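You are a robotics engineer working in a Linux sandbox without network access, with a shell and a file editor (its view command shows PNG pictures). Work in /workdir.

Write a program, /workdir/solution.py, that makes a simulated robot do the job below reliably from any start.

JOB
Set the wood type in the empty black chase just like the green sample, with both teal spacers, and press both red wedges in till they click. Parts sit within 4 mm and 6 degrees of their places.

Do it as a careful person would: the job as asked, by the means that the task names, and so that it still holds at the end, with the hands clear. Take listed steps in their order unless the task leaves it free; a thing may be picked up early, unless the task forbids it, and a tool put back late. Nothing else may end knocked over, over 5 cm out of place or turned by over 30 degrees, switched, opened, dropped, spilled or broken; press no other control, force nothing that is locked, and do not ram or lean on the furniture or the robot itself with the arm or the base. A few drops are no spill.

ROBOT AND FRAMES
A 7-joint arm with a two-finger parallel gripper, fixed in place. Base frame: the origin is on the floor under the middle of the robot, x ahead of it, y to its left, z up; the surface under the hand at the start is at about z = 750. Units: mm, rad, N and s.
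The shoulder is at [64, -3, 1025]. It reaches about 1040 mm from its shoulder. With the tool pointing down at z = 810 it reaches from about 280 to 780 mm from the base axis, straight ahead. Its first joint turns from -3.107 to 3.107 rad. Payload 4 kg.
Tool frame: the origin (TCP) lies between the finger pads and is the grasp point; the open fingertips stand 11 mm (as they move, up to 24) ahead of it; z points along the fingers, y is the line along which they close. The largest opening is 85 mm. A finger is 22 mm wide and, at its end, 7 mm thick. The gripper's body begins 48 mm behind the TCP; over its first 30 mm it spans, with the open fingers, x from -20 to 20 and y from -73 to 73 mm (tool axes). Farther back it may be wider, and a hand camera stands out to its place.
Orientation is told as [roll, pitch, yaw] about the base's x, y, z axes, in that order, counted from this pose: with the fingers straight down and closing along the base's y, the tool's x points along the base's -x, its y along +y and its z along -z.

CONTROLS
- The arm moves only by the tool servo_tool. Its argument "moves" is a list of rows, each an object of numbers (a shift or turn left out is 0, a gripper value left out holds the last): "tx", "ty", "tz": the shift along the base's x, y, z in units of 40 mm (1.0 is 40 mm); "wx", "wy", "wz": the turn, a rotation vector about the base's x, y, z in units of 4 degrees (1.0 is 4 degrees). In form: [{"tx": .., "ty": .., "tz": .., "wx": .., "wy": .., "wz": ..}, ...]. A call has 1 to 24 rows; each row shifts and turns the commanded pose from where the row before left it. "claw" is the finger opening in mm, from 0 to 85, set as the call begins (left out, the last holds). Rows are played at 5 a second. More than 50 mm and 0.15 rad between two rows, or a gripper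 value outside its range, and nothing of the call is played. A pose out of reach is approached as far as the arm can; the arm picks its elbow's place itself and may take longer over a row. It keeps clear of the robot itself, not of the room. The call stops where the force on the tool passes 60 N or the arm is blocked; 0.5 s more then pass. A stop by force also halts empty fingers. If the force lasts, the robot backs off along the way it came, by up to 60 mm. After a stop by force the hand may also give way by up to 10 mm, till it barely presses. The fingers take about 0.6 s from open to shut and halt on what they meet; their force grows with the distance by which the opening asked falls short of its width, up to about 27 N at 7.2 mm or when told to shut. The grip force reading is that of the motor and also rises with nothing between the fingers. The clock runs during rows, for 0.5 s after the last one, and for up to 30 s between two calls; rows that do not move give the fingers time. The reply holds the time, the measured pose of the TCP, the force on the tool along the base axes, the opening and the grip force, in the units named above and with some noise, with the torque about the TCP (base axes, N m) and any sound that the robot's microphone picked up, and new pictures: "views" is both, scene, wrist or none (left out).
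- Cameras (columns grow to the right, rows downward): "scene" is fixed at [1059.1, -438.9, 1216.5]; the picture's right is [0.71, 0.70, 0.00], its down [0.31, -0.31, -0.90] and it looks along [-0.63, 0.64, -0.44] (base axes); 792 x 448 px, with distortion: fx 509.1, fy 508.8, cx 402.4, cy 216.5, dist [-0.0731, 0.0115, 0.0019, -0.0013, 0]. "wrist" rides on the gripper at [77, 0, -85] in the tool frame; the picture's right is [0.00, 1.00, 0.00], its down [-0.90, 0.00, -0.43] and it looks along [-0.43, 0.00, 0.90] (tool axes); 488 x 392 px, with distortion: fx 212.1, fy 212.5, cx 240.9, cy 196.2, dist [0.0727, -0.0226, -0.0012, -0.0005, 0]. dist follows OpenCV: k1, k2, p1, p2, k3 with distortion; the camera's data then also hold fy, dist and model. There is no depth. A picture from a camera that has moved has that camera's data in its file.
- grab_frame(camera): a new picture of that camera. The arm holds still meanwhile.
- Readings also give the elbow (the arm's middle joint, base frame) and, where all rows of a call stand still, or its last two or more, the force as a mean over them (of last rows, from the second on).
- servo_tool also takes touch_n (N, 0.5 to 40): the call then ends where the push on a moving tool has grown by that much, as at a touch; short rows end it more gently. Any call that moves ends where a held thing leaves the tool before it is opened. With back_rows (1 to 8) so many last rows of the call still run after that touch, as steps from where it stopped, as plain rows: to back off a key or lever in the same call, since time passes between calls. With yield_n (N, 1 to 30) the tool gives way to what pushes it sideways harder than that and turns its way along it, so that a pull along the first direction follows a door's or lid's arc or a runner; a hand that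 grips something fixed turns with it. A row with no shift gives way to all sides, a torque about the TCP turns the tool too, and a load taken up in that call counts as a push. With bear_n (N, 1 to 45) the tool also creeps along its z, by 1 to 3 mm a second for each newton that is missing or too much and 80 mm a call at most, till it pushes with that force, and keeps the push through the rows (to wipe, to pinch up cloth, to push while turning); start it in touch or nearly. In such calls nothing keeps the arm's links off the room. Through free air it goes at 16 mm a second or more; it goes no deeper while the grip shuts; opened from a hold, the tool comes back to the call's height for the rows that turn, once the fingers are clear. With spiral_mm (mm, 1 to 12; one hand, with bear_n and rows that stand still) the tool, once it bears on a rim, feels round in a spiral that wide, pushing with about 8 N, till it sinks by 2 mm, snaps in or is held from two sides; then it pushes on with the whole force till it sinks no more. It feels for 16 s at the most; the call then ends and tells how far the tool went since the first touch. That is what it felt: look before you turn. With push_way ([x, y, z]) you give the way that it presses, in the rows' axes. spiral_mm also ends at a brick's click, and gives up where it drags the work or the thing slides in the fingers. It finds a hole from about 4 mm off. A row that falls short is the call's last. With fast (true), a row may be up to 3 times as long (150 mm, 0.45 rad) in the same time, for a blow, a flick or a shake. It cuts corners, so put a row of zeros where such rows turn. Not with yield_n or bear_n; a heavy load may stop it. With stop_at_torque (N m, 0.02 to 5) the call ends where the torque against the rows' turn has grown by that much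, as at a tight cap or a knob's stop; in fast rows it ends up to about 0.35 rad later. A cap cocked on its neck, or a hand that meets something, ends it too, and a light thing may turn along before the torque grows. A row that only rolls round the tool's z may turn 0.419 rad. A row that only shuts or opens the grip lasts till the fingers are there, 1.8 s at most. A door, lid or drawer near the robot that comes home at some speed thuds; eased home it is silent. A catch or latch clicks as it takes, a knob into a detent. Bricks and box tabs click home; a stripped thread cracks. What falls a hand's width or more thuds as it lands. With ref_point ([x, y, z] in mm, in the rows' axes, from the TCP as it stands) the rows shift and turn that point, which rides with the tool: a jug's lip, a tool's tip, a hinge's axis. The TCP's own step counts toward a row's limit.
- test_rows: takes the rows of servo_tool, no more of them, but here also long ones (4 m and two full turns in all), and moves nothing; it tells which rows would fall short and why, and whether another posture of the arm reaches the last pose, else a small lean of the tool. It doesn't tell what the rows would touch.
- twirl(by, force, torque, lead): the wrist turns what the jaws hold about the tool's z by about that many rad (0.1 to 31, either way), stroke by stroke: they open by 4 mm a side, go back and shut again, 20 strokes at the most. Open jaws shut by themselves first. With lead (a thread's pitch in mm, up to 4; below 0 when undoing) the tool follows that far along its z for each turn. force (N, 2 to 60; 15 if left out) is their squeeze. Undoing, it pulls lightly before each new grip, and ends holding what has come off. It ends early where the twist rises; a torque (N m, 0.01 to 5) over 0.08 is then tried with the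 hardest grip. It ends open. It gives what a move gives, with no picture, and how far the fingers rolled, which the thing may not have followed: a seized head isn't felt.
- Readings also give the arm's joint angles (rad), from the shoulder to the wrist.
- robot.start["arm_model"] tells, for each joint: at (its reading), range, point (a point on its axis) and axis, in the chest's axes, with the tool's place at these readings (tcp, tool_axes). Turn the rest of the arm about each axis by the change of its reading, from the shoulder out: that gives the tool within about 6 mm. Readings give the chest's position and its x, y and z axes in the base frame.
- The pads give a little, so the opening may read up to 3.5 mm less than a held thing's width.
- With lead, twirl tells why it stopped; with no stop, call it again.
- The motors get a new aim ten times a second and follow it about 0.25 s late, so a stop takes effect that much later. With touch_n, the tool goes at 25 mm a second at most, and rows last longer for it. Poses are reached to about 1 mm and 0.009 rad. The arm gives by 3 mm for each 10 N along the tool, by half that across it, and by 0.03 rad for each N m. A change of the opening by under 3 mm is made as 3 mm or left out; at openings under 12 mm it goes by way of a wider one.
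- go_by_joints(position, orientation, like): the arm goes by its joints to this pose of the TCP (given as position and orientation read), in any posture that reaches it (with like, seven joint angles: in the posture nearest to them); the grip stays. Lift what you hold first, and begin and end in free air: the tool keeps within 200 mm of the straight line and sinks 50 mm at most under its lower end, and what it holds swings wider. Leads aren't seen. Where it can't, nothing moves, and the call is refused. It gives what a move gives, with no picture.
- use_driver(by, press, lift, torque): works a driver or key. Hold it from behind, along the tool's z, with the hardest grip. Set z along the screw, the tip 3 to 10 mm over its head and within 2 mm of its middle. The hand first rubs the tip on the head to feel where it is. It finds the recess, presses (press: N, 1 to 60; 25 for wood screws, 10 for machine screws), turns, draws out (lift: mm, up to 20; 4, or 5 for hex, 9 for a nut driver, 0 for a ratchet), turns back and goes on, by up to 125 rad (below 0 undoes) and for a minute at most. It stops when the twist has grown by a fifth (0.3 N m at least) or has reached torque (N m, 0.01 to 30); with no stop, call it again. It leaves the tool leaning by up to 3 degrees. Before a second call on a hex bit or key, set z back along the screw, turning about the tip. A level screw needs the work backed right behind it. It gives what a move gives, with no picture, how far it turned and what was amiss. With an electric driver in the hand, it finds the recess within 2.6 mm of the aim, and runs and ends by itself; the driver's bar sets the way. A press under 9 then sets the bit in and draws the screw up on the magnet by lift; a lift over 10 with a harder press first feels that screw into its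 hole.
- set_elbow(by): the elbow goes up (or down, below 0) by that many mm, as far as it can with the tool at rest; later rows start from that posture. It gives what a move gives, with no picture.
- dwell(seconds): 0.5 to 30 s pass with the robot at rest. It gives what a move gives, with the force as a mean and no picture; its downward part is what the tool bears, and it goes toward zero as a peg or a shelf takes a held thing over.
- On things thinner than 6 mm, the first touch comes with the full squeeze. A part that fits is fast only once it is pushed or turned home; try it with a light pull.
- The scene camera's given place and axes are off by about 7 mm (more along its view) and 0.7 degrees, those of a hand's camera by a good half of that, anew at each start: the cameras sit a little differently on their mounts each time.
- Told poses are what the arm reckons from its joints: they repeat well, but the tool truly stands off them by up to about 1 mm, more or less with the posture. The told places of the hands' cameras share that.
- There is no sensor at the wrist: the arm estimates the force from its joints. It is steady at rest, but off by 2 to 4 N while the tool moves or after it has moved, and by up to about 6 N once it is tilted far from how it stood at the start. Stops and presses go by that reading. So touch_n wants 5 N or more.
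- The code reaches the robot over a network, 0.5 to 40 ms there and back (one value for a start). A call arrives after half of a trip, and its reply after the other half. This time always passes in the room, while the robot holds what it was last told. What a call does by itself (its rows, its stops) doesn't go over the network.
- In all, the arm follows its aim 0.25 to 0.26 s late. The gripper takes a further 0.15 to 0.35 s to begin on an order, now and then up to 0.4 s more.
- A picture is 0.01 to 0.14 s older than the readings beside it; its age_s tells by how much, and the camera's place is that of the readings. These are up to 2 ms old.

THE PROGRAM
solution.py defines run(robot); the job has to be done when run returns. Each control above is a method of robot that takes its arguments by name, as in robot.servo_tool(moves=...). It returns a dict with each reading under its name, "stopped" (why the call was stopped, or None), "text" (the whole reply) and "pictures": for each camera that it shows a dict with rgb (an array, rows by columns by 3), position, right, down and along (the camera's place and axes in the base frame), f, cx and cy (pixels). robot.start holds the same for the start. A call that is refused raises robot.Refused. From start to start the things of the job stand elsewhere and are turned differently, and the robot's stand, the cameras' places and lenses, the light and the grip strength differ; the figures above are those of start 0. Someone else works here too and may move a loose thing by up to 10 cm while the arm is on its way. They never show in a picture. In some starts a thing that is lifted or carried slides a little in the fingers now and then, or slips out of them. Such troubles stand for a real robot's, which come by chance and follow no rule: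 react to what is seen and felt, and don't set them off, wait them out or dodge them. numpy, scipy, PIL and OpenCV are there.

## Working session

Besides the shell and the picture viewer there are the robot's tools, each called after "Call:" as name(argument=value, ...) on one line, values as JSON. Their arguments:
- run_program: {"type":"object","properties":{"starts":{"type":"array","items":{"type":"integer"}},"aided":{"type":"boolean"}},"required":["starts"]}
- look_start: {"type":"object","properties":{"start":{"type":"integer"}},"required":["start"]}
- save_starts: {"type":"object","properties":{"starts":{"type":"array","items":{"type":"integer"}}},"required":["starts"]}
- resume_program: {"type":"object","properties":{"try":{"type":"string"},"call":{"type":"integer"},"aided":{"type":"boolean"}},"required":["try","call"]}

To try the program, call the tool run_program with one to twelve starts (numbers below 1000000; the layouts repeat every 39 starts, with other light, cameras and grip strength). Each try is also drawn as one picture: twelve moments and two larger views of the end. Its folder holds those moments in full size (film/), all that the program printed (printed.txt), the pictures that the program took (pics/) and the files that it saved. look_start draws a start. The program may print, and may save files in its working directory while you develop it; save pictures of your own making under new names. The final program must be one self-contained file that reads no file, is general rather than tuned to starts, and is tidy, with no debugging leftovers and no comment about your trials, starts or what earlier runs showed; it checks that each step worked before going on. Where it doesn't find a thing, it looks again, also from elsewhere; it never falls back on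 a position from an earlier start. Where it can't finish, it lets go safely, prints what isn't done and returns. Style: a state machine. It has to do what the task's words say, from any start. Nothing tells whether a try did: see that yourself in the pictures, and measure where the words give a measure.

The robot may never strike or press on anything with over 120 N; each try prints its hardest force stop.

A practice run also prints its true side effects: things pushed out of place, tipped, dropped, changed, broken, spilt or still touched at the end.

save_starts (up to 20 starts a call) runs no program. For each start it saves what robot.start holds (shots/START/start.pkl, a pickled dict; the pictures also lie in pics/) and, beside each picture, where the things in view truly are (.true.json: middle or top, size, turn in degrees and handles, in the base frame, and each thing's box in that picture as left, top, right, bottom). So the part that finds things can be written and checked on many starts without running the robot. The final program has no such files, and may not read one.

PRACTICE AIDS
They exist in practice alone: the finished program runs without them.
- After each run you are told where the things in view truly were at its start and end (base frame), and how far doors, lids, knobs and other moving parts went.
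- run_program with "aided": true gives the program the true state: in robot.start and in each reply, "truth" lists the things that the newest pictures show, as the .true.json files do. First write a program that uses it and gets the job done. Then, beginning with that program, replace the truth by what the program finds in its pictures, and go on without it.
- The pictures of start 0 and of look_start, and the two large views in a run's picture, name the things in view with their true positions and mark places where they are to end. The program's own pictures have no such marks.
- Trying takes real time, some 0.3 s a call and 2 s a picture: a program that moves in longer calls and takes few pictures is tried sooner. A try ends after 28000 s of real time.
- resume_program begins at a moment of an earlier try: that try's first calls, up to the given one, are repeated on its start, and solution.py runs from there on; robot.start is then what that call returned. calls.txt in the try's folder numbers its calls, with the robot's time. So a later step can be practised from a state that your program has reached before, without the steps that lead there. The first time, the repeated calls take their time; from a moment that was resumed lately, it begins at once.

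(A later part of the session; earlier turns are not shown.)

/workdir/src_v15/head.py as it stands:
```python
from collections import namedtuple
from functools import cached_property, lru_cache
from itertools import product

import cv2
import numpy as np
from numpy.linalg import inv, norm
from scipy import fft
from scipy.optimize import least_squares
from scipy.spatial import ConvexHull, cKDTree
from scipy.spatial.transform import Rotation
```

```bash
cd /workdir; cat mk.sh; wc -l src/*.py; cat src/head.py src/z_dbg.py src/a_geom.py src/b_model.py
```

```text
#!/bin/bash
cd /workdir; ./build.sh solution.py head z_dbg a_geom b_model c_view d_things e_arm f_find g_plan h_eyes i_job && python -c "import solution"
  165 src/a_geom.py
   46 src/b_model.py
  183 src/c_view.py
  172 src/d_things.py
  130 src/e_arm.py
  145 src/f_find.py
  204 src/g_plan.py
  211 src/h_eyes.py
   11 src/head.py
  405 src/i_job.py
   11 src/x_survey.py
   28 src/z_dbg.py
 1711 total
from collections import namedtuple
from functools import cached_property, lru_cache
from itertools import islice, product

import cv2
import numpy as np
from numpy.linalg import inv, norm
from scipy import fft
from scipy.optimize import least_squares
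from scipy.spatial import ConvexHull, cKDTree
from scipy.spatial.transform import Rotation
import pickle as _pk, time as _tm, os as _os, glob as _gl
_DBG={}
def _fmt(a):
    if isinstance(a,np.ndarray): return '['+' '.join('%.1f'%x for x in a.ravel())+']'
    if isinstance(a,(float,np.floating)): return '%.2f'%a
    return str(a)
def dbg(*a):
    with open('debug.txt','a') as f: f.write(' '.join(_fmt(x) for x in a)+'\n')
def dbg_diff(a,b):
    return untwist(inv(a)@b)*[1,1,1,57.3,57.3,57.3]
def dbg_snap(eyes,view):
    n=_DBG['n']=_DBG.get('n',0)+1
    dbg('snap',n,'cpu',_tm.process_time())
    with open('states.pkl','ab') as f: _pk.dump((n,view.told,view.gap,eyes.mount.copy(),[(t.kind,t.pose,t.seat is not None) for t in eyes.things]),f)
FORCE_P=0.8
def dbg_hold(job):
    with open('holds.pkl','ab') as f: _pk.dump((_DBG['n'],job.part.kind,job.part.pose),f)
def dbg_drop(job,end):
    rng=_DBG.setdefault('rng',np.random.default_rng(int(abs(job.chase.pose[0,3])*1000)))
    done=_DBG.setdefault('dropped',[])
    if done.count(job.part)<1 and rng.random()<FORCE_P:
        done.append(job.part)
        rows=job.arm.rows([end],25.0)[:-2]; n=len(rows)
        k=max(0,n-2-int(rng.integers(0,4))) if rng.random()<0.75 else int(rng.integers(0,n))
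        if k: job.arm.call(rows[:k])
        job.arm.call(rows[k:k+4],claw=job.arm.gap+8)
        job.arm.aim=0.0
        raise Trouble('forced drop')
# ---------------------------------------------------------------- geometry

UP = np.array([0.0, 0.0, 1.0])


def turn(vector):
    """Rotation matrix, or a stack of them, of a rotation vector."""
    return Rotation.from_rotvec(vector).as_matrix()


def turn_vector(matrix):
    return Rotation.from_matrix(matrix).as_rotvec()


def frame(position=(0, 0, 0), rotation=None):
    pose = np.eye(4)
    pose[:3, 3] = position
    if rotation is not None:
        pose[:3, :3] = rotation
    return pose


def shift(x=0.0, y=0.0, z=0.0):
    return frame((x, y, z))


def spin(x=0.0, y=0.0, z=0.0):
    return frame(rotation=turn([x, y, z]))


def twist(vector):
    """Pose, or a stack of poses, of [shift, rotation vector]."""
    vector = np.asarray(vector, float)
    pose = np.zeros(vector.shape[:-1] + (4, 4))
    pose[..., :3, :3] = turn(vector[..., 3:])
    pose[..., :3, 3] = vector[..., :3]
    pose[..., 3, 3] = 1
    return pose


def untwist(pose):
    return np.r_[pose[:3, 3], turn_vector(pose[:3, :3])]


def carry(pose, points):
    """Points of a frame as seen from its parent; pose may be a stack."""
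    return points @ np.swapaxes(pose[..., :3, :3], -1, -2) + (
        pose[..., None, :3, 3] if pose.ndim > 2 else pose[:3, 3])


def unit(vectors):
    return vectors / np.maximum(norm(vectors, axis=-1, keepdims=True), 1e-9)


def wrap(angle):
    return (angle + np.pi) % (2 * np.pi) - np.pi


def heading(pose):
    return np.arctan2(pose[1, 0], pose[0, 0])


def nearest_axis(vector):
    """The signed coordinate axis that lies nearest to a vector."""
    return np.sign(vector) * (np.arange(3) == np.abs(vector).argmax())


def turn_onto(a, b):
    """The shortest turn, as a vector, that takes one unit vector onto another."""
    return unit(np.cross(a, b)) * np.arccos(np.clip(a @ b, -1, 1))


def grid(*axes):
    return np.stack(np.meshgrid(*axes, indexing="ij"), -1).reshape(-1, len(axes))


def span(half, step):
    count = int(round(half / step))
    return np.arange(-count, count + 1) * step


class Solid:
    """A convex prism: an outline in two axes, drawn out along the third."""

    def __init__(self, outline, low, high, axis=2):
        outline = np.array(outline, float)
        near, far = (np.insert(outline, axis, end, axis=1) for end in (low, high))
        self.corners = np.vstack([near, far])
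        self.lines = loop(near) + loop(far) + list(zip(near, far))
        self.planes = np.unique(ConvexHull(self.corners).equations.round(6), axis=0)

    def depth(self, points):
        """How far the points lie inside; below zero outside."""
        return -(points @ self.planes[:, :3].T + self.planes[:, 3]).max(-1)

    def skin(self, step):
        """Yield the normal of each face that is square to an axis, with points on that face."""
        low, high = self.corners.min(0), self.corners.max(0)
        for axis, (sign, end) in product(range(3), ((-1, low), (1, high))):
            axes = [np.linspace(a + 1.5, b - 1.5, int((b - a) / step) + 2)
                    for a, b in zip(low, high)]
            axes[axis] = [end[axis]]
            points = grid(*axes)
            yield sign * np.eye(3)[axis], points[self.depth(points) > -1.0]

    def crossing(self, points, ways, margin):
        """After how many ways from each point its line enters and leaves the widened solid."""
        start = points @ self.planes[:, :3].T + self.planes[:, 3] - margin
        rate = ways @ self.planes[:, :3].T
        rate[np.abs(rate) < 1e-9] = 1e-9
        cross = -start / rate
        return np.where(rate < 0, cross, -np.inf).max(-1), np.where(rate > 0, cross, np.inf).min(-1)

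    def hides(self, points, eye, margin):
        enter, leave = self.crossing(points, eye - points, margin)
        return np.maximum(enter, 0) < np.minimum(leave, 1)


def loop(points):
    return list(zip(points, np.roll(points, -1, 0)))


def box(x0, x1, y0, y1, z0, z1):
    return Solid([(x0, y0), (x1, y0), (x1, y1), (x0, y1)], z0, z1)


def level(outline, z):
    return loop(np.insert(np.array(outline, float), 2, z, axis=1))


def sample_lines(lines, step):
    """Points along the lines, with each one's direction and its line's number."""
    points, ways, numbers = [], [], []
    for number, (a, b) in enumerate(lines):
        count = max(1, int(round(norm(b - a) / step)))
        points += [a + (b - a) * (k + 0.5) / count for k in range(count)]
        ways += [unit(b - a)] * count
        numbers += [number] * count
    return np.array(points), np.array(ways), np.array(numbers)


class Shape:
    """A rigid thing: its solids, the bulk to keep clear of, and the edges and paints that show.

    A swatch is the name of a paint, a face's normal and points of that paint on the face.
    """

    def __init__(self, solids, lines, step, swatches, bulk=None, inked=0):
        self.solids, self.bulk, self.swatches = solids, bulk or solids, swatches
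        self.paint = swatches[0][0]
        self.points, self.ways, self.numbers = sample_lines(lines, step)
        self.inked = self.numbers < inked
        self.corners = np.vstack([solid.corners for solid in self.bulk])
        self.size = np.ptp(self.corners, axis=0)
        self.middle = (self.corners.max(0) + self.corners.min(0)) / 2
        self.radius = norm(self.size) / 2

    def outline(self, pose):
        return carry(pose, self.corners)

    def edges(self, pose, eye):
        """The edge points in the base frame; ink runs down the sides that face the eye."""
        outward = np.cross(self.ways, UP)
        facing = ((carry(inv(pose), eye) - self.points) * outward).sum(1) > 0
        return carry(pose, self.points - np.outer(self.inked & facing, 2.2 * UP))
# ---------------------------------------------------------------- the hand

DOWN = np.diag([-1.0, 1.0, -1.0, 1.0])      # the tool's axes with the fingers straight down
ROW_UNITS = np.array([40.0] * 3 + [np.radians(4)] * 3)
LATTICE = turn([0, 0, np.pi / 4])           # the arm stands at whole millimetres along these axes
CAMERA = frame((77, 0, -85), Rotation.from_matrix(np.array(
    [[0, 1, 0], [-0.903, 0, -0.43], [-0.43, 0, 0.903]]).T).as_matrix())
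NUDGE_SIZES = np.array([0.1] * 3 + [0.001] * 3)
NUDGES = twist(np.diag(NUDGE_SIZES))


def fingertip(gap):
    """How far the fingertips stand ahead of the TCP at an opening."""
    return 11 + 55.4 * (np.sqrt(1 - (gap / 114.3 - 0.085) ** 2) - 0.752)


@lru_cache(maxsize=None)
def _finger_solids(gap):
    half, tip = gap / 2, fingertip(gap)
    solids = [box(-20, 20, -44, 44, -105, -48)]
    for side in (-1, 1):
        solids += [
            box(-11, 11, side * half, side * (half + 7), tip - 38, tip),
            box(-8, 8, side * (half + 7), side * (half + 13), tip - 38, tip - 6),
            Solid([(side * y, z) for y, z in ((half + 1, tip - 42), (half + 12, tip - 37), (half + 33, tip - 43),
                                             (0.15 * gap + 64, tip - 108), (5, -80))], -20, 20, axis=0)]
    return solids


def finger_solids(gap):
    return _finger_solids(round(gap))


HAND_BULK = [box(-20, 20, -44, 44, -105, -48), box(-57, -20, -17, 17, -121, -83),
             Solid([(53, -103), (91, -85), (101, -108), (63, -126)], -22, 22, axis=1),
             box(-48, 83, -48, 48, -200, -140)]


@lru_cache(maxsize=None)
def hand_points(gap):
    """Points on the hand, and how high above the table each has to stay."""
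    fingers, bulk = (np.vstack([np.vstack([sample_lines(solid.lines, step)[0], solid.corners])
                                for solid in solids])
                     for solids, step in ((finger_solids(gap)[1:], 3.5), (HAND_BULK, 8.0)))
    points = np.vstack([fingers, bulk])
    return points, np.interp(fingertip(gap) - points[:, 2], [12, 60], [1.0, 22.0])
```

```bash
cd /workdir; cat src/c_view.py src/d_things.py
```

```text
# ---------------------------------------------------------------- pictures

class View:
    """One picture of the hand camera, with the pose it was taken from."""

    def __init__(self, picture, gap, mount):
        self.image = np.asarray(picture["rgb"], np.float32)
        axes = np.array([picture["right"], picture["down"], picture["along"]], float).T
        self.told = frame(picture["position"], Rotation.from_matrix(axes).as_matrix())
        self.tool = self.told @ inv(CAMERA)
        self.focal = np.array([picture["f"], picture.get("fy", picture["f"])], float)
        self.centre = np.array([picture["cx"], picture["cy"]], float)
        self.dist = np.array(picture.get("dist", [0] * 5), float)
        self.gap = gap
        self.mount = mount

    @property
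    def pose(self):
        return self.told @ self.mount

    @property
    def eye(self):
        return self.pose[:3, 3]

    def project(self, points):
        local = carry(inv(self.pose), points)
        flat = local[..., :2] / np.maximum(local[..., 2:], 1.0)
        x, y = flat[..., 0].clip(-1.8, 1.8), flat[..., 1].clip(-1.5, 1.5)
        k1, k2, p1, p2, k3 = self.dist
        r2 = np.minimum(x * x + y * y, 2.6)
        gain = 1 + r2 * (k1 + r2 * (k2 + r2 * k3))
        return np.stack([x * gain + 2 * p1 * x * y + p2 * (r2 + 2 * x * x),
                         y * gain + p1 * (r2 + 2 * y * y) + 2 * p2 * x * y],
                        -1) * self.focal + self.centre

    def pixels(self, spots, source=None, mode=cv2.INTER_CUBIC):
        spots = spots.astype(np.float32)
        return cv2.remap(self.image if source is None else source, spots[..., 0], spots[..., 1],
                         mode, borderMode=cv2.BORDER_REPLICATE)

    def colours(self, points):
        """The picture's colours at the points, as an image of one row."""
        return self.pixels(self.project(points)[None], mode=cv2.INTER_LINEAR)

    @cached_property
    def clear(self):
        """Mask of the pixels that the hand leaves free."""
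        mask = np.zeros(self.image.shape[:2], np.uint8)
        mask[3:-3, 3:-3] = 1
        for solid in finger_solids(self.gap):
            points = sample_lines(solid.lines, 6.0)[0]
            points = carry(self.tool, np.vstack([points, solid.corners]))
            spots = self.project(points[carry(inv(self.pose), points)[:, 2] > 15])
            cv2.fillConvexPoly(mask, cv2.convexHull(spots.round().astype(np.int32)), 0)
        return mask

    def look_up(self, table, spots):
        columns = np.rint(spots[..., 0]).astype(int).clip(0, table.shape[1] - 1)
        rows = np.rint(spots[..., 1]).astype(int).clip(0, table.shape[0] - 1)
        return table[rows, columns]

    def sees(self, points, blockers=()):
        """Which points are in the picture, hidden neither by the hand nor by (shape, pose)s."""
        spots = self.project(points)
        height, width = self.image.shape[:2]
        seen = ((spots > 4) & (spots < [width - 5, height - 5])).all(-1)
        groups = [(finger_solids(self.gap), self.tool, 1.2)]
        groups += [(shape.solids, pose, -0.05) for shape, pose in blockers]
        for solids, pose, margin in groups:
            back = inv(pose)
            local, eye = carry(back, points), carry(back, self.eye)
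            for solid in solids:
                seen[seen] = ~solid.hides(local[seen], eye, margin)
        return seen

    @cached_property
    def slopes(self):
        """Direction of the colour edges, of length 1 where they are strong."""
        smooth = cv2.GaussianBlur(self.image, (0, 0), 0.9)
        dx, dy = (cv2.Sobel(smooth, -1, *order) / 8 for order in ((1, 0), (0, 1)))
        xx, xy, yy = (dx * dx).sum(2), (dx * dy).sum(2), (dy * dy).sum(2)
        angle = 0.5 * np.arctan2(2 * xy, xx - yy)
        power = np.hypot(2 * xy, xx - yy)
        strength = power / (power + 36) * self.clear
        return np.dstack([np.cos(angle), np.sin(angle)]) * strength[..., None]

    @lru_cache(maxsize=4)
    def flat(self, height, x, y, half, step):
        """The picture laid on a level plane: the cells, their colours, and their edges.

        An edge is given as a vector at twice its normal's angle, of length 1 where it is strong.
        """
        axis = span(half, step)
        cells = grid(x + axis, y + axis, [height]).reshape(len(axis), len(axis), 3)
        spots = self.project(cells)
        blur = 0.3 + 0.3 * step * self.focal[0] / (self.eye[2] - height)
        colours = self.pixels(spots, cv2.GaussianBlur(self.image, (0, 0), blur))
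        dy, dx = (cv2.Sobel(np.log(colours.clip(0) + 30), -1, *order) / 8 for order in ((1, 0), (0, 1)))
        field = np.dstack([(dx * dx - dy * dy).sum(2), 2 * (dx * dy).sum(2)])
        seen = cv2.erode(self.look_up(self.clear, spots), np.ones((5, 5)))
        field *= (seen / (norm(field, axis=2) + 0.008))[..., None]
        return cells, colours, cv2.GaussianBlur(field, (0, 0), 0.5)

    def normals(self, points, ways):
        spots = self.project(points)
        along = unit(self.project(points + 0.5 * ways) - spots)
        return spots, along[..., ::-1] * [1, -1]

    def edges_near(self, spots, normals, reach):
        """Offset of the nearest strong edge along each normal, and its contrast."""
        steps = span(reach + 1, 0.5)
        line = spots[:, None] + steps[:, None] * normals[:, None]
        along = (normals[:, ::-1] * [1, -1])[:, None]
        profile = sum(self.pixels(line + k * along) for k in (-1, 0, 1)) / 3
        slope = norm(profile[:, 2:] - profile[:, :-2], axis=2)
        left, mid, right = slope[:, :-2], slope[:, 1:-1], slope[:, 2:]
        worth = np.where((mid >= left) & (mid > right), np.sqrt(mid), 0)
        worth = worth * np.exp(-0.5 * (steps[2:-2] / reach) ** 2)
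        best = np.arange(len(spots)), worth.argmax(1)
        bend = np.minimum(left[best] - 2 * mid[best] + right[best], -1e-6)
        offset = steps[2:-2][best[1]] + 0.25 * (left[best] - right[best]) / bend
        found = worth[best] > 0
        return np.where(found, offset, 0), np.where(found, mid[best], 0)


Fit = namedtuple("Fit", "pose support count spread")


def edge_matches(view, shape, pose, blockers, reach):
    """The shape's visible edge points, matched to the edges of the picture."""
    points = shape.edges(pose, view.eye)
    chosen = np.flatnonzero(view.sees(points, [(shape, pose), *blockers]))
    if len(chosen) < 4:
        return None
    spots, normals = view.normals(points[chosen], shape.ways[chosen] @ pose[:3, :3].T)
    offset, contrast = view.edges_near(spots, normals, reach)
    weight = (contrast ** 2 / (contrast ** 2 + 12 ** 2)) * (contrast > 4)
    a, b = cKDTree(spots).query_pairs(4.0, output_type="ndarray").T
    apart = np.abs(((spots[a] - spots[b]) * normals[a]).sum(1))
    crowded = ((shape.numbers[chosen[a]] != shape.numbers[chosen[b]]) & (apart > 0.6)
               & (apart < 2.6) & (np.abs((normals[a] * normals[b]).sum(1)) > 0.97))
    weight[np.r_[a[crowded], b[crowded]]] *= 0.15
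    return points[chosen], normals, offset, weight


def fit(shape, pose, views, doubt, blockers=(), reaches=(3, 2, 1.5, 1.2), anchor=None, axes=None):
    """Move a shape till its edges lie on those in the pictures.

    doubt holds six standard deviations (shifts, turns) about the anchor pose, along the axes
    of the frame `axes`: by default the base's axes at the shape's middle.
    """
    anchor = pose if anchor is None else anchor
    axes = frame(carry(anchor, shape.middle)) if axes is None else axes
    back = inv(axes)
    prior = np.diag(1 / np.array(doubt, float) ** 2)
    for reach in reaches:
        rows, gaps, weights = [np.zeros((0, 6))], [np.zeros(0)], [np.zeros(0)]
        for view in views:
            matches = edge_matches(view, shape, pose, blockers, reach)
            if matches is not None:
                points, normals, offset, weight = matches
                moved = view.project(carry(axes @ NUDGES @ back, points)) - view.project(points)
                rows.append((moved * normals).sum(2).T / NUDGE_SIZES)
                gaps.append(offset)
                weights.append(weight)
        rows, gaps, weights = np.vstack(rows), np.concatenate(gaps), np.concatenate(weights)
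        drift = untwist(back @ pose @ inv(anchor) @ axes)
        step = np.zeros(6)
        for softness in (0.6, 0.4, 0.3, 0.3):
            trust = weights / (1 + ((gaps - rows @ step) / (softness * reach)) ** 2) ** 2 / 0.5 ** 2
            normal = rows.T @ (rows * trust[:, None]) + prior
            step = np.linalg.solve(normal, rows.T @ (trust * gaps) - prior @ drift)
        pose = axes @ twist(step) @ back @ pose
    hits = (np.abs(gaps - rows @ step) < 0.7) & (weights > 0.02)
    return Fit(pose, hits.mean() if len(hits) else 0.0, len(hits), np.sqrt(np.diag(inv(normal))))


def edge_score(view, shape, poses, seen):
    """For each of a stack of poses, how well the edge points `seen` lie on the picture's edges."""
    ways = shape.ways[seen] @ np.swapaxes(poses[:, :3, :3], 1, 2)
    spots, normals = view.normals(carry(poses, shape.points[seen]), ways)
    slopes = view.look_up(view.slopes, spots)
    return ((slopes * normals).sum(2) ** 4 / np.maximum((slopes ** 2).sum(2), 1e-3) ** 1.5).sum(1)
# ---------------------------------------------------------------- the things of the job

TABLE = 750.0
BED, RIM = 5.0, 17.0                    # heights in the chase
END, BACK, LEDGE, FRONT = 105.3, 35.3, -25.1, -34.5
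POCKETS, POCKET_HALF = (-55.0, 55.0), 20.7
BODY, FACE = 20.0, 23.0                 # heights of a letter's block and of its face
DEPTH = 42.0

# Middle and half width of each paint's hue in degrees, its least and its greatest saturation.
PAINTS = {"red": (358, 14, 0.3, 1), "teal": (179, 23, 0.25, 1), "green": (145, 27, 0.2, 1),
          "wood": (40, 24, 0.17, 1), "ink": (0, 180, 0, 0.5), "iron": (0, 180, 0, 0.45),
          "steel": (0, 180, 0, 0.35), "table": (27, 22, 0.12, 1)}

# Width of each letter's block and the outlines of its mirrored face.
GLYPHS = {
    "S": (23.8, "-.5,18.4 -6,17 -8.4,13.7 -9.4,9.3 -4.9,8.3 -3.4,11.8 .1,13 3,11.7 3.8,7.8 1.9,4.8 "
                "-5.9,1.8 -9,-1.3 -10.3,-7.3 -9,-13.8 -5.2,-17.4 -.4,-18.3 4.4,-17.4 8,-14.1 "
                "9.8,-8.5 5.2,-7.2 3.4,-11.3 -.9,-12.6 -4.4,-11.3 -5.5,-7.3 -3.4,-3.7 5,-.5 "
                "7.9,2.8 8.8,8.1 7.9,13.7 4.7,17.2"),
    "N": (30.3, "13.2,18 5.7,18 -7.4,-8.9 -7.4,18 -13.2,18 -13.2,-18 -5.7,-18 7.4,8.9 7.4,-18 "
                "13.2,-18"),
    "E": (20.9, "-8.1,18 -8.1,12.1 4,12.1 4,3.2 -7.2,3.2 -7.2,-2.7 4,-2.7 4,-12.1 -8.6,-12.1 "
                "-8.6,-18 8.5,-18 8.5,18"),
    "D": (27.8, "12,18.1 1.5,18.2 -4.4,16.9 -8.9,12.9 -11.2,6.9 -11.8,0 -11,-6.9 -8.7,-12.6 "
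                "-4.5,-17 1.4,-18 12,-18; 6.3,-12.1 1.5,-12.2 -2.8,-10.6 -5.1,-6.3 -6.1,0 "
                "-5.4,6.5 -2.9,10.7 1.7,12.2 6.3,12.3"),
    "R": (25.9, "11.1,18 -1.8,18 -6.4,16.6 -9.2,12.6 -9.8,6.5 -8.5,.6 -4.7,-3.2 -10.8,-18 -5,-18 "
                ".4,-4.5 6.1,-4.5 6.1,-18 11.1,-18; 6.1,1.7 -1.2,1.6 -3.7,3 -4.8,6.8 -3.9,10.7 "
                "-.9,12.1 6.1,12.2"),
    "A": (32.0, "3.7,18 -3.7,18 -14.1,-18 -8,-18 -5.3,-9 5.3,-9 8,-18 14.1,-18; "
                "0,10.6 4.1,-3.1 -4.1,-3.1"),
    "G": (29.0, "-1,18.5 -6.9,16.6 -10.5,13.2 -12.2,8.8 -7.3,6.8 -5.1,10.7 -.8,12.2 3.6,11.1 "
                "6.1,6.8 7.1,0 6.1,-7.2 3.4,-11.1 -1.4,-12.5 -7.5,-10.2 -7.5,-4.6 -1.4,-4.6 -1.4,1 "
                "-12.7,1 -12.7,-12.5 -7.3,-17 -.3,-18.5 6.1,-16.8 10.8,-11.4 12.4,-3.6 12.5,3.7 "
                "10.3,11.9 5.8,17"),
}


def glyph_outlines(letter):
    return [np.array([pair.split(",") for pair in text.split()], float)
            for text in GLYPHS[letter][1].split(";")]


def letter_shape(letter):
    half = GLYPHS[letter][0] / 2
    body = box(-half, half, -DEPTH / 2, DEPTH / 2, 0, BODY)
    face = [line for outline in glyph_outlines(letter) for line in level(outline, FACE)]
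    spots = grid(span(half - 1.5, 1.0), span(DEPTH / 2 - 1.5, 1.0))
    outline, *holes = (points.astype(np.float32) for points in glyph_outlines(letter))
    inside = np.array([min([cv2.pointPolygonTest(outline, tuple(spot), True)]
                           + [-cv2.pointPolygonTest(hole, tuple(spot), True) for hole in holes])
                       for spot in spots])
    swatches = [("ink", UP, np.insert(spots[inside > 1.2], 2, FACE, axis=1)),
                ("wood", UP, np.insert(spots[inside < -2.0], 2, BODY + 1, axis=1))]
    swatches += [("wood", normal, points) for normal, points in body.skin(3.0) if normal[2] < 1]
    relief = box(1.5 - half, half - 1.5, -18.5, 18.5, BODY, FACE)
    return Shape([body], face + body.lines, 1.5, swatches, [body, relief], inked=len(face))


def spacer_shape(length, width, step):
    body = box(-length / 2, length / 2, -width / 2, width / 2, 0, BODY)
    return Shape([body], body.lines, step, [("teal", *face) for face in body.skin(4.0)])


def wedge_shape():
    """A wedge standing on its thin edge."""
    body = Solid([(-3.7, 0), (3.7, 0), (5.75, 10), (5.75, 22.8), (-5.75, 22.8), (-5.75, 10)],
                 -19.87, 19.87, axis=0)
    lines = [(a, b) for a, b in body.lines if not a[2] == b[2] == 10 or a[0] == b[0]]
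    return Shape([body], lines, 1.2, [("red", *face) for face in body.skin(3.0)])


def chase_shape(filled):
    """The empty chase or the filled sample, with x along it and the wedge pockets towards -y."""
    far, side = 121.1, 51.0
    a, b = POCKETS[1] - POCKET_HALF, POCKETS[1] + POCKET_HALF
    right = [(END, BACK), (END, LEDGE), (b, LEDGE), (b, FRONT), (a, FRONT), (a, LEDGE)]
    inner = right + [(-x, y) for x, y in reversed(right)]
    rails = [(-far, far, BACK, side), (-far, far, -side, FRONT), (-a, a, -side, LEDGE),
             (END, far, -side, side), (-far, -END, -side, side),
             (b, far, -side, LEDGE), (-far, -b, -side, LEDGE)]
    outer = [(-far, -side), (far, -side), (far, side), (-far, side)]
    solids, lines = [box(*rail, 0, RIM - 0.2) for rail in rails], level(outer, RIM - 0.2)
    tops = np.vstack([grid(span(110, 5), [-43], [RIM]), grid([-113, 113], span(40, 5), [RIM])])
    if filled:
        lines += level([(-END, LEDGE), (END, LEDGE), (END, BACK), (-END, BACK)], RIM - 0.2)[1::2]
        swatches = [("green", UP, tops), ("teal", UP, grid(span(95, 5), [-14.2], [BED + BODY])),
                    ("red", UP, grid(np.r_[-66:-43:4, 44:67:4], [-29, -27], [28]))]
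        return Shape(solids + [box(-55, 55, BACK, side, RIM, 53)], lines, 3.0, swatches,
                     [box(-far, far, -side, side, 0, 32), box(-60, 60, 20, side + 15, 0, 58)])
    return Shape(solids, lines + level(inner, RIM - 0.2) + level(inner, BED + 0.3), 3.0,
                 [("iron", UP, tops), ("steel", UP, grid(span(90, 10), span(15, 7), [BED]))])


SHAPES = {letter: letter_shape(letter) for letter in GLYPHS}
SHAPES.update(block=spacer_shape(17.7, DEPTH, 1.5), stick=spacer_shape(208.8, 13.8, 2.5),
              wedge=wedge_shape(), chase=chase_shape(False), sample=chase_shape(True))


def resting(shape, up):
    """Pose of a shape that lies on the plane z = 0, over the origin, with this axis of its own up."""
    pose = frame(rotation=turn(turn_onto(up, UP) if up[2] > -0.5 else [np.pi, 0, 0]))
    pose = pose @ frame(-shape.middle)
    return shift(z=-shape.outline(pose)[:, 2].min()) @ pose


def up_axis(pose):
    return nearest_axis(pose[2, :3])


def tilt(pose):
    return np.arccos(min(np.abs(pose[2, :3]).max(), 1))


def levelled(shape, pose, floor):
    """The nearest pose in which the shape lies flat on the floor."""
    middle = frame(carry(pose, shape.middle))
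    pose = middle @ spin(*turn_onto(pose[:3, :3] @ up_axis(pose), UP)) @ inv(middle) @ pose
    return shift(z=floor - shape.outline(pose)[:, 2].min()) @ pose


def about_middle(shape, pose, axis):
    """The pose turned by 180 degrees about one of the shape's own axes through its middle."""
    return pose @ frame(shape.middle) @ spin(*np.pi * axis) @ frame(-shape.middle)


class Thing:
    """A thing on the table, and what is known of it."""

    def __init__(self, kind):
        self.kind, self.shape = kind, SHAPES[kind]
        self.spacer = self.shape.paint == "teal"
        self.pose = None        # where it was last seen
        self.up = np.eye(3)[1 if kind == "wedge" else 2]    # which of its axes points up
        self.goal = None        # where it is to end, in the chase's frame
        self.seat = None        # where it sits in the chase, once it is set
        self.tries = self.presses = 0

    @property
    def middle(self):
        return carry(self.pose, self.shape.middle)

    @property
    def top(self):
        return self.shape.outline(self.pose)[:, 2].max()

    @property
    def body(self):
        return self.shape, self.pose

    @property
    def faces(self):
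        """The axes that may point up after a fall, without those that look alike."""
        x, y, z = np.eye(3)
        return {"stick": [z, y], "block": [z, x, y], "wedge": [y, z, -z, x]}.get(
            self.kind, [z, x, -x, y, -y, -z])

    def flips(self, up):
        """How many quarter turns set the thing upright when this axis of it points up."""
        if up[2] > 0 or (self.spacer and up[2]):
            return 0
        return 2 if up[2] or (self.kind == "stick" and up[1]) else 1

    def alike(self, pose):
        """The upright poses that cannot be told from this one."""
        both_ways = self.kind in ("N", "block", "stick", "wedge")
        return [pose, pose @ spin(z=np.pi)] if both_ways else [pose]

    def covers(self, point, margin):
        return (np.abs(carry(inv(self.pose), point) - self.shape.middle)
                < self.shape.size / 2 + margin).all()
```

```bash
cd /workdir; cat src/e_arm.py src/f_find.py
```

```text
# ---------------------------------------------------------------- the arm

class Trouble(Exception):
    """A step did not go as planned."""


class Arm:
    """Moves the tool through poses, and keeps the latest readings."""

    def __init__(self, robot):
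        self.robot = robot
        self.read(robot.start)
        self.aim = self.gap
        model = robot.start["arm_model"]
        joints = np.array(model["point"], float)
        self.shoulder = (np.r_[joints[0, :2], joints[1, 2]] @ np.array(robot.start["chest axes"])
                         + robot.start["chest position"])
        self.upper, self.fore = norm(joints[3] - joints[1]), norm(joints[5] - joints[3])
        self.hand = norm(model["tcp"] - joints[5])

    def read(self, reply):
        rotation = Rotation.from_euler("xyz", reply["orientation"]).as_matrix()
        self.pose = frame(reply["position"], rotation) @ DOWN
        self.gap = reply["finger_gap"]
        self.force = np.array(reply.get("mean force", reply["contact_force"]), float)
        self.joints = np.array(reply["joint angles"])
        self.stopped = reply["stopped"]
        self.clicked = any(word in str(reply.get("heard")) for word in ("snap", "click"))
        if self.stopped or reply.get('heard'): dbg('REPLY', self.stopped, reply.get('heard'), 't', reply['time'], self.pose[:3, 3], self.gap)  #DBG

    @property
    def holding(self):
        return self.aim == 0 and self.gap > 3

    def azimuth(self, point):
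        return np.arctan2(point[1] - self.shoulder[1], point[0] - self.shoulder[0])

    def compose(self, position, lean, roll):
        """Tool pose; at a roll of zero the camera is on the side away from the robot."""
        yaw = self.azimuth(position) + roll - np.pi
        return frame(position, turn(lean) @ turn([0, 0, yaw])) @ DOWN

    def decompose(self, pose):
        """Position, lean and roll of a tool pose."""
        lean = turn_onto(-UP, pose[:3, 2])
        yaw = heading(spin(*-lean) @ pose @ DOWN)
        return pose[:3, 3], lean, wrap(yaw - self.azimuth(pose[:3, 3]) + np.pi)

    def strain(self, pose):
        """Zero for an easy pose, up to 1 near the arm's limits, and more beyond them."""
        wrist = pose[:3, 3] - self.hand * pose[:3, 2] - self.shoulder
        distance, ahead = norm(wrist), unit(wrist)
        cosine = min((self.upper ** 2 + distance ** 2 - self.fore ** 2)
                     / (2 * self.upper * distance), 1)
        side = unit(np.cross(UP, ahead))
        elbow = self.upper * (cosine * ahead + np.sqrt(1 - cosine ** 2) * np.cross(ahead, side))
        forearm = unit(wrist - elbow)
        hinge = unit(np.cross(forearm, pose[:3, 2]))
        bend, swing, roll = np.arccos(np.clip(
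            [forearm @ pose[:3, 2], side @ hinge, -hinge @ pose[:3, 1]], -1, 1))
        roll = max(roll, abs(self.decompose(pose)[2]))
        return max(0, 1 - (self.upper + self.fore - 7 - distance) / 25, (300 - distance) / 40,
                   (bend - 1.7) / 0.25, (0.45 - bend) / 0.25, (swing - 1.1) / 0.4,
                   (roll - 2.3) / 0.5)

    def raised(self, pose, height):
        """The pose at this height of the TCP or above, drawn in where that is beyond reach."""
        pose = shift(z=max(0, height - pose[2, 3])) @ pose
        wrist = pose[:3, 3] - self.hand * pose[:3, 2] - self.shoulder
        spare = np.sqrt((self.upper + self.fore - 6) ** 2 - wrist[2] ** 2) - norm(wrist[:2])
        return shift(*unit(wrist[:2]) * min(spare, 0)) @ pose

    def call(self, rows, **options):
        self.aim = options.get("claw", self.aim)
        for first in range(0, len(rows), 24):
            moves = [dict(zip(("tx", "ty", "tz", "wx", "wy", "wz"), (row / ROW_UNITS).tolist()))
                     for row in rows[first:first + 24]]
            self.read(self.robot.servo_tool(moves=moves, **options))
            if self.stopped:
                break

    def rows(self, targets, step):
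        """Rows through the targets, each moved to the nearest place where the arm can stand."""
        rows, last = [], self.pose
        for target in targets:
            steps = np.rint(LATTICE.T @ (target[:3, 3] - self.pose[:3, 3]))
            target = frame(self.pose[:3, 3] + LATTICE @ steps, target[:3, :3])
            ends = self.decompose(last), self.decompose(target)
            way, lean, roll = (norm(b - a) for a, b in zip(*ends))
            count = int(max(way / step, (lean + roll + way / 300) / min(0.13, step / 80))) + 1
            for part in np.arange(1, count + 1) / count:
                pose = self.compose(*(a + (b - a) * part for a, b in zip(*ends)))
                rows.append(np.r_[pose[:3, 3] - last[:3, 3],
                                  turn_vector(pose[:3, :3] @ last[:3, :3].T)])
                last = pose
            rows += [np.zeros(6)] * 2
        return rows

    def move(self, *targets, step=35.0, **options):
        self.call(self.rows(targets, step), **options)
        if self.stopped or norm(self.pose[:3, 3] - targets[-1][:3, 3]) > 12:
            raise Trouble(f"the arm did not get there ({self.stopped})")

    def travel(self, target, height, **options):
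        """Go up to a height of the TCP, across, and down to the target."""
        stops = [self.raised(pose, height) for pose in (self.pose, target) if pose[2, 3] < height - 2]
        self.move(*stops, target, **options)

    def feel(self, *targets, step=4.0, push=6.0):
        """Move gently; tells whether a touch ended the move."""
        self.call(self.rows(targets, step), touch_n=push)
        touched = bool(self.stopped)
        if touched:
            self.call([np.zeros(6)])
        return touched

    def rise(self, height, step=12.0):
        """Go straight up till the TCP is at least that high."""
        if height > self.pose[2, 3] + 0.5:
            self.call(self.rows([self.raised(self.pose, height)], step))

    def set_gap(self, gap):
        self.call([np.zeros(6)] * 3, claw=float(gap))

    def lift_elbow(self):
        if abs(self.joints[2]) > 0.6:
            self.read(self.robot.set_elbow(by=200))

    def picture(self):
        return self.robot.grab_frame(camera="wrist")["pictures"]["wrist"]
# ---------------------------------------------------------------- finding things

def paint(colours, name):
    """Which of the colours are of the named paint."""
    hue, depth, _ = np.moveaxis(cv2.cvtColor(colours.clip(0, 255) / 255, cv2.COLOR_RGB2HSV), -1, 0)
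    middle, width, least, most = PAINTS[name]
    return (np.abs((hue - middle + 180) % 360 - 180) <= width) & (depth >= least) & (depth <= most)


def likeness(view, shape, pose, blockers=()):
    """From 0 to 1, how well the picture's colours match the upper faces of a shape at this pose."""
    shares, tones = [], {}
    for name, normal, points in shape.swatches:
        if pose[2, :3] @ normal > 0.6:
            points = carry(pose, points)
            points = points[view.sees(points, [(shape, pose), *blockers])]
            if len(points) >= 6:
                colours = view.colours(points)
                tones.setdefault(name, colours[0, :, 0])
                shares.append(paint(colours, name).mean())
    for dark, light in (("ink", "wood"), ("iron", "steel")):
        if dark in tones and light in tones:
            shares.append((1.15 * tones[dark][:, None] < tones[light]).mean() ** 2)
    return min(shares, default=0.0)


def silhouette(view, shape, pose, blockers=()):
    """Up to 1, how well a shape of one vivid paint fills its outline in the picture and no more."""
    if shape.paint not in ("red", "teal"):
        return 1.0
    eye = carry(inv(pose), view.eye)
    rays = shape.points - eye
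    aside = unit(np.cross(shape.ways, rays)) * 3.0 * norm(rays, axis=1)[:, None] / view.focal[0]
    probes = np.vstack([shape.points + aside, shape.points - aside])
    enter, leave = shape.solids[0].crossing(probes, probes - eye, 0)
    seen = view.sees(carry(pose, probes), blockers)
    inside, outside = seen & (enter < leave), seen & (enter >= leave)
    if min(inside.sum(), outside.sum()) < 5:
        return 0.5
    painted = paint(view.colours(carry(pose, probes)), shape.paint)[0]
    return painted[inside].mean() - painted[outside].mean()


def support(view, shape, pose, blockers):
    """The share of the shape's visible edges that the picture shows."""
    return fit(shape, pose, [view], [0.7, 0.7, 0.7, 0.002, 0.002, 0.002], blockers, (1.5, 1.2)).support


def scan(view, shape, rest, floor, centre, half):
    """Yield (score, pose) for the places on a level floor where the shape's top edges show best."""
    points, ways = carry(rest, shape.points), shape.ways @ rest[:3, :3].T
    top = (points[:, 2] > points[:, 2].max() - 2.5) & (np.abs(ways[:, 2]) < 0.3)
    points, angles = points[top], np.arctan2(ways[top, 1], ways[top, 0])
    radius = norm(points[:, :2], axis=1).max()
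    step = 2.0 if radius < 50 else 3.5
    cells, colours, field = view.flat(round(floor + points[:, 2].max(), 1), *centre[:2], half, step)
    gate = norm(field, axis=2) > 0.1
    if shape.paint in ("red", "teal", "green"):
        gate &= cv2.blur(paint(colours, shape.paint) * 1.0, (5, 5)) > 0.15
    field = (field[..., 0] + 1j * field[..., 1]) * gate
    if np.abs(field).sum() < 15:
        return
    size = [fft.next_fast_len(len(field) + int(radius / step))] * 2
    spectrum = fft.fft2(field.astype(np.complex64), size)
    yaws = np.linspace(0, 2 * np.pi, int(np.pi * radius / step) + 1, endpoint=False)
    scores = np.zeros(yaws.shape + field.shape, np.float32)
    for yaw, score in zip(yaws, scores):
        kernel = np.zeros(size, np.complex64)
        places = np.rint(carry(spin(z=yaw), points)[:, :2] / step).astype(int)
        np.add.at(kernel, tuple(-places.T), -np.exp(-2j * (angles + yaw)) / len(points))
        score[:] = fft.ifft2(spectrum * fft.fft2(kernel)).real[:len(field), :len(field)]
    best = scores.max(0)
    for _ in range(14):
        i, j = np.unravel_index(best.argmax(), best.shape)
        if best[i, j] > 0.2:
            yield best[i, j], shift(*cells[i, j, :2], floor) @ spin(z=yaws[scores[:, i, j].argmax()]) @ rest
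        best[norm(cells - cells[i, j], axis=2) < 0.8 * radius] = 0


def half_turn(shape, pose):
    """The pose turned by 180 degrees about the vertical through the shape's middle."""
    middle = frame(carry(pose, shape.middle))
    return middle @ spin(z=np.pi) @ inv(middle) @ pose


def sightings(view, kind, rest, floor, centre, half, doubt):
    """Yield (worth, kind, pose) for what looks like a thing of that kind."""
    shape = SHAPES[kind]
    for score, pose in scan(view, shape, rest, floor, centre, half):
        rivals = []
        for start in (pose, half_turn(shape, pose)):
            if likeness(view, shape, start) > 0.3:
                found = fit(shape, start, [view], doubt, reaches=(3, 2, 1.2))
                rivals.append((found.support * likeness(view, shape, found.pose), found.pose))
        if rivals:
            quality, pose = max(rivals, key=lambda rival: rival[0])
            yield np.sqrt(score) * quality, kind, pose


def search(shape, pose, views, doubt, blockers=(), axes=None, tries=3000):
    """Like fit, for a pose that may be off by all of its doubt."""
    axes = frame(carry(pose, shape.middle)) if axes is None else axes
    seen = [np.flatnonzero(view.sees(carry(pose, shape.points), [(shape, pose), *blockers]))
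            for view in views]
    seen = [chosen[::len(chosen) // 100 + 1] for chosen in seen]
    dice = np.random.default_rng(0)
    steps = np.vstack([np.zeros(6), dice.uniform(-1, 1, (tries, 6)) * doubt])
    for scale in (0.2, 0.08, 0.0):
        poses = axes @ twist(steps) @ inv(axes) @ pose
        scores = np.concatenate([
            sum(edge_score(view, shape, some, chosen) for view, chosen in zip(views, seen))
            for some in np.array_split(poses, len(poses) // 2000 + 1)])
        best = np.argsort(-scores)[:12]
        steps = np.vstack([steps[best], np.repeat(steps[best], 60, axis=0)
                           + dice.normal(size=(720, 6)) * doubt * scale])
    fits = [fit(shape, start, views, doubt, blockers, anchor=pose, axes=axes)
            for start in (pose, poses[best[0]], poses[best[5]])]
    return max(fits, key=lambda found: found.support)


def calibrate(shape, pose, views, mount):
    """Correct the camera's mount from views of a thing on the table, and return its pose."""
    matches = []
    for view in views:
        found = search(shape, pose, [view], [12, 12, 9, 0.015, 0.015, 0.06], tries=8000)
        if found.support > 0.5:
            points, normals, offset, weight = edge_matches(view, shape, found.pose, (), 1.2)
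            matches.append((view, carry(inv(found.pose), points), normals, np.sqrt(weight),
                            view.project(points) + normals * offset[:, None]))
    if len(matches) < max(4, len(views) - 2):
        return None

    def misses(x):
        mount[:] = twist(x[:6])
        moved = pose @ shift(*x[6:8]) @ spin(z=x[8])
        return np.concatenate([
            ((view.project(carry(moved, points)) - spots) * normals).sum(1) * weight
            for view, points, normals, weight, spots in matches])

    x = least_squares(misses, np.zeros(9), x_scale="jac").x
    x = least_squares(misses, x, x_scale="jac", loss="cauchy", f_scale=0.7).x
    if np.median(np.abs(misses(x))) > 1.0:
        mount[:] = np.eye(4)
        return None
    return pose @ shift(*x[6:8]) @ spin(z=x[8])
```

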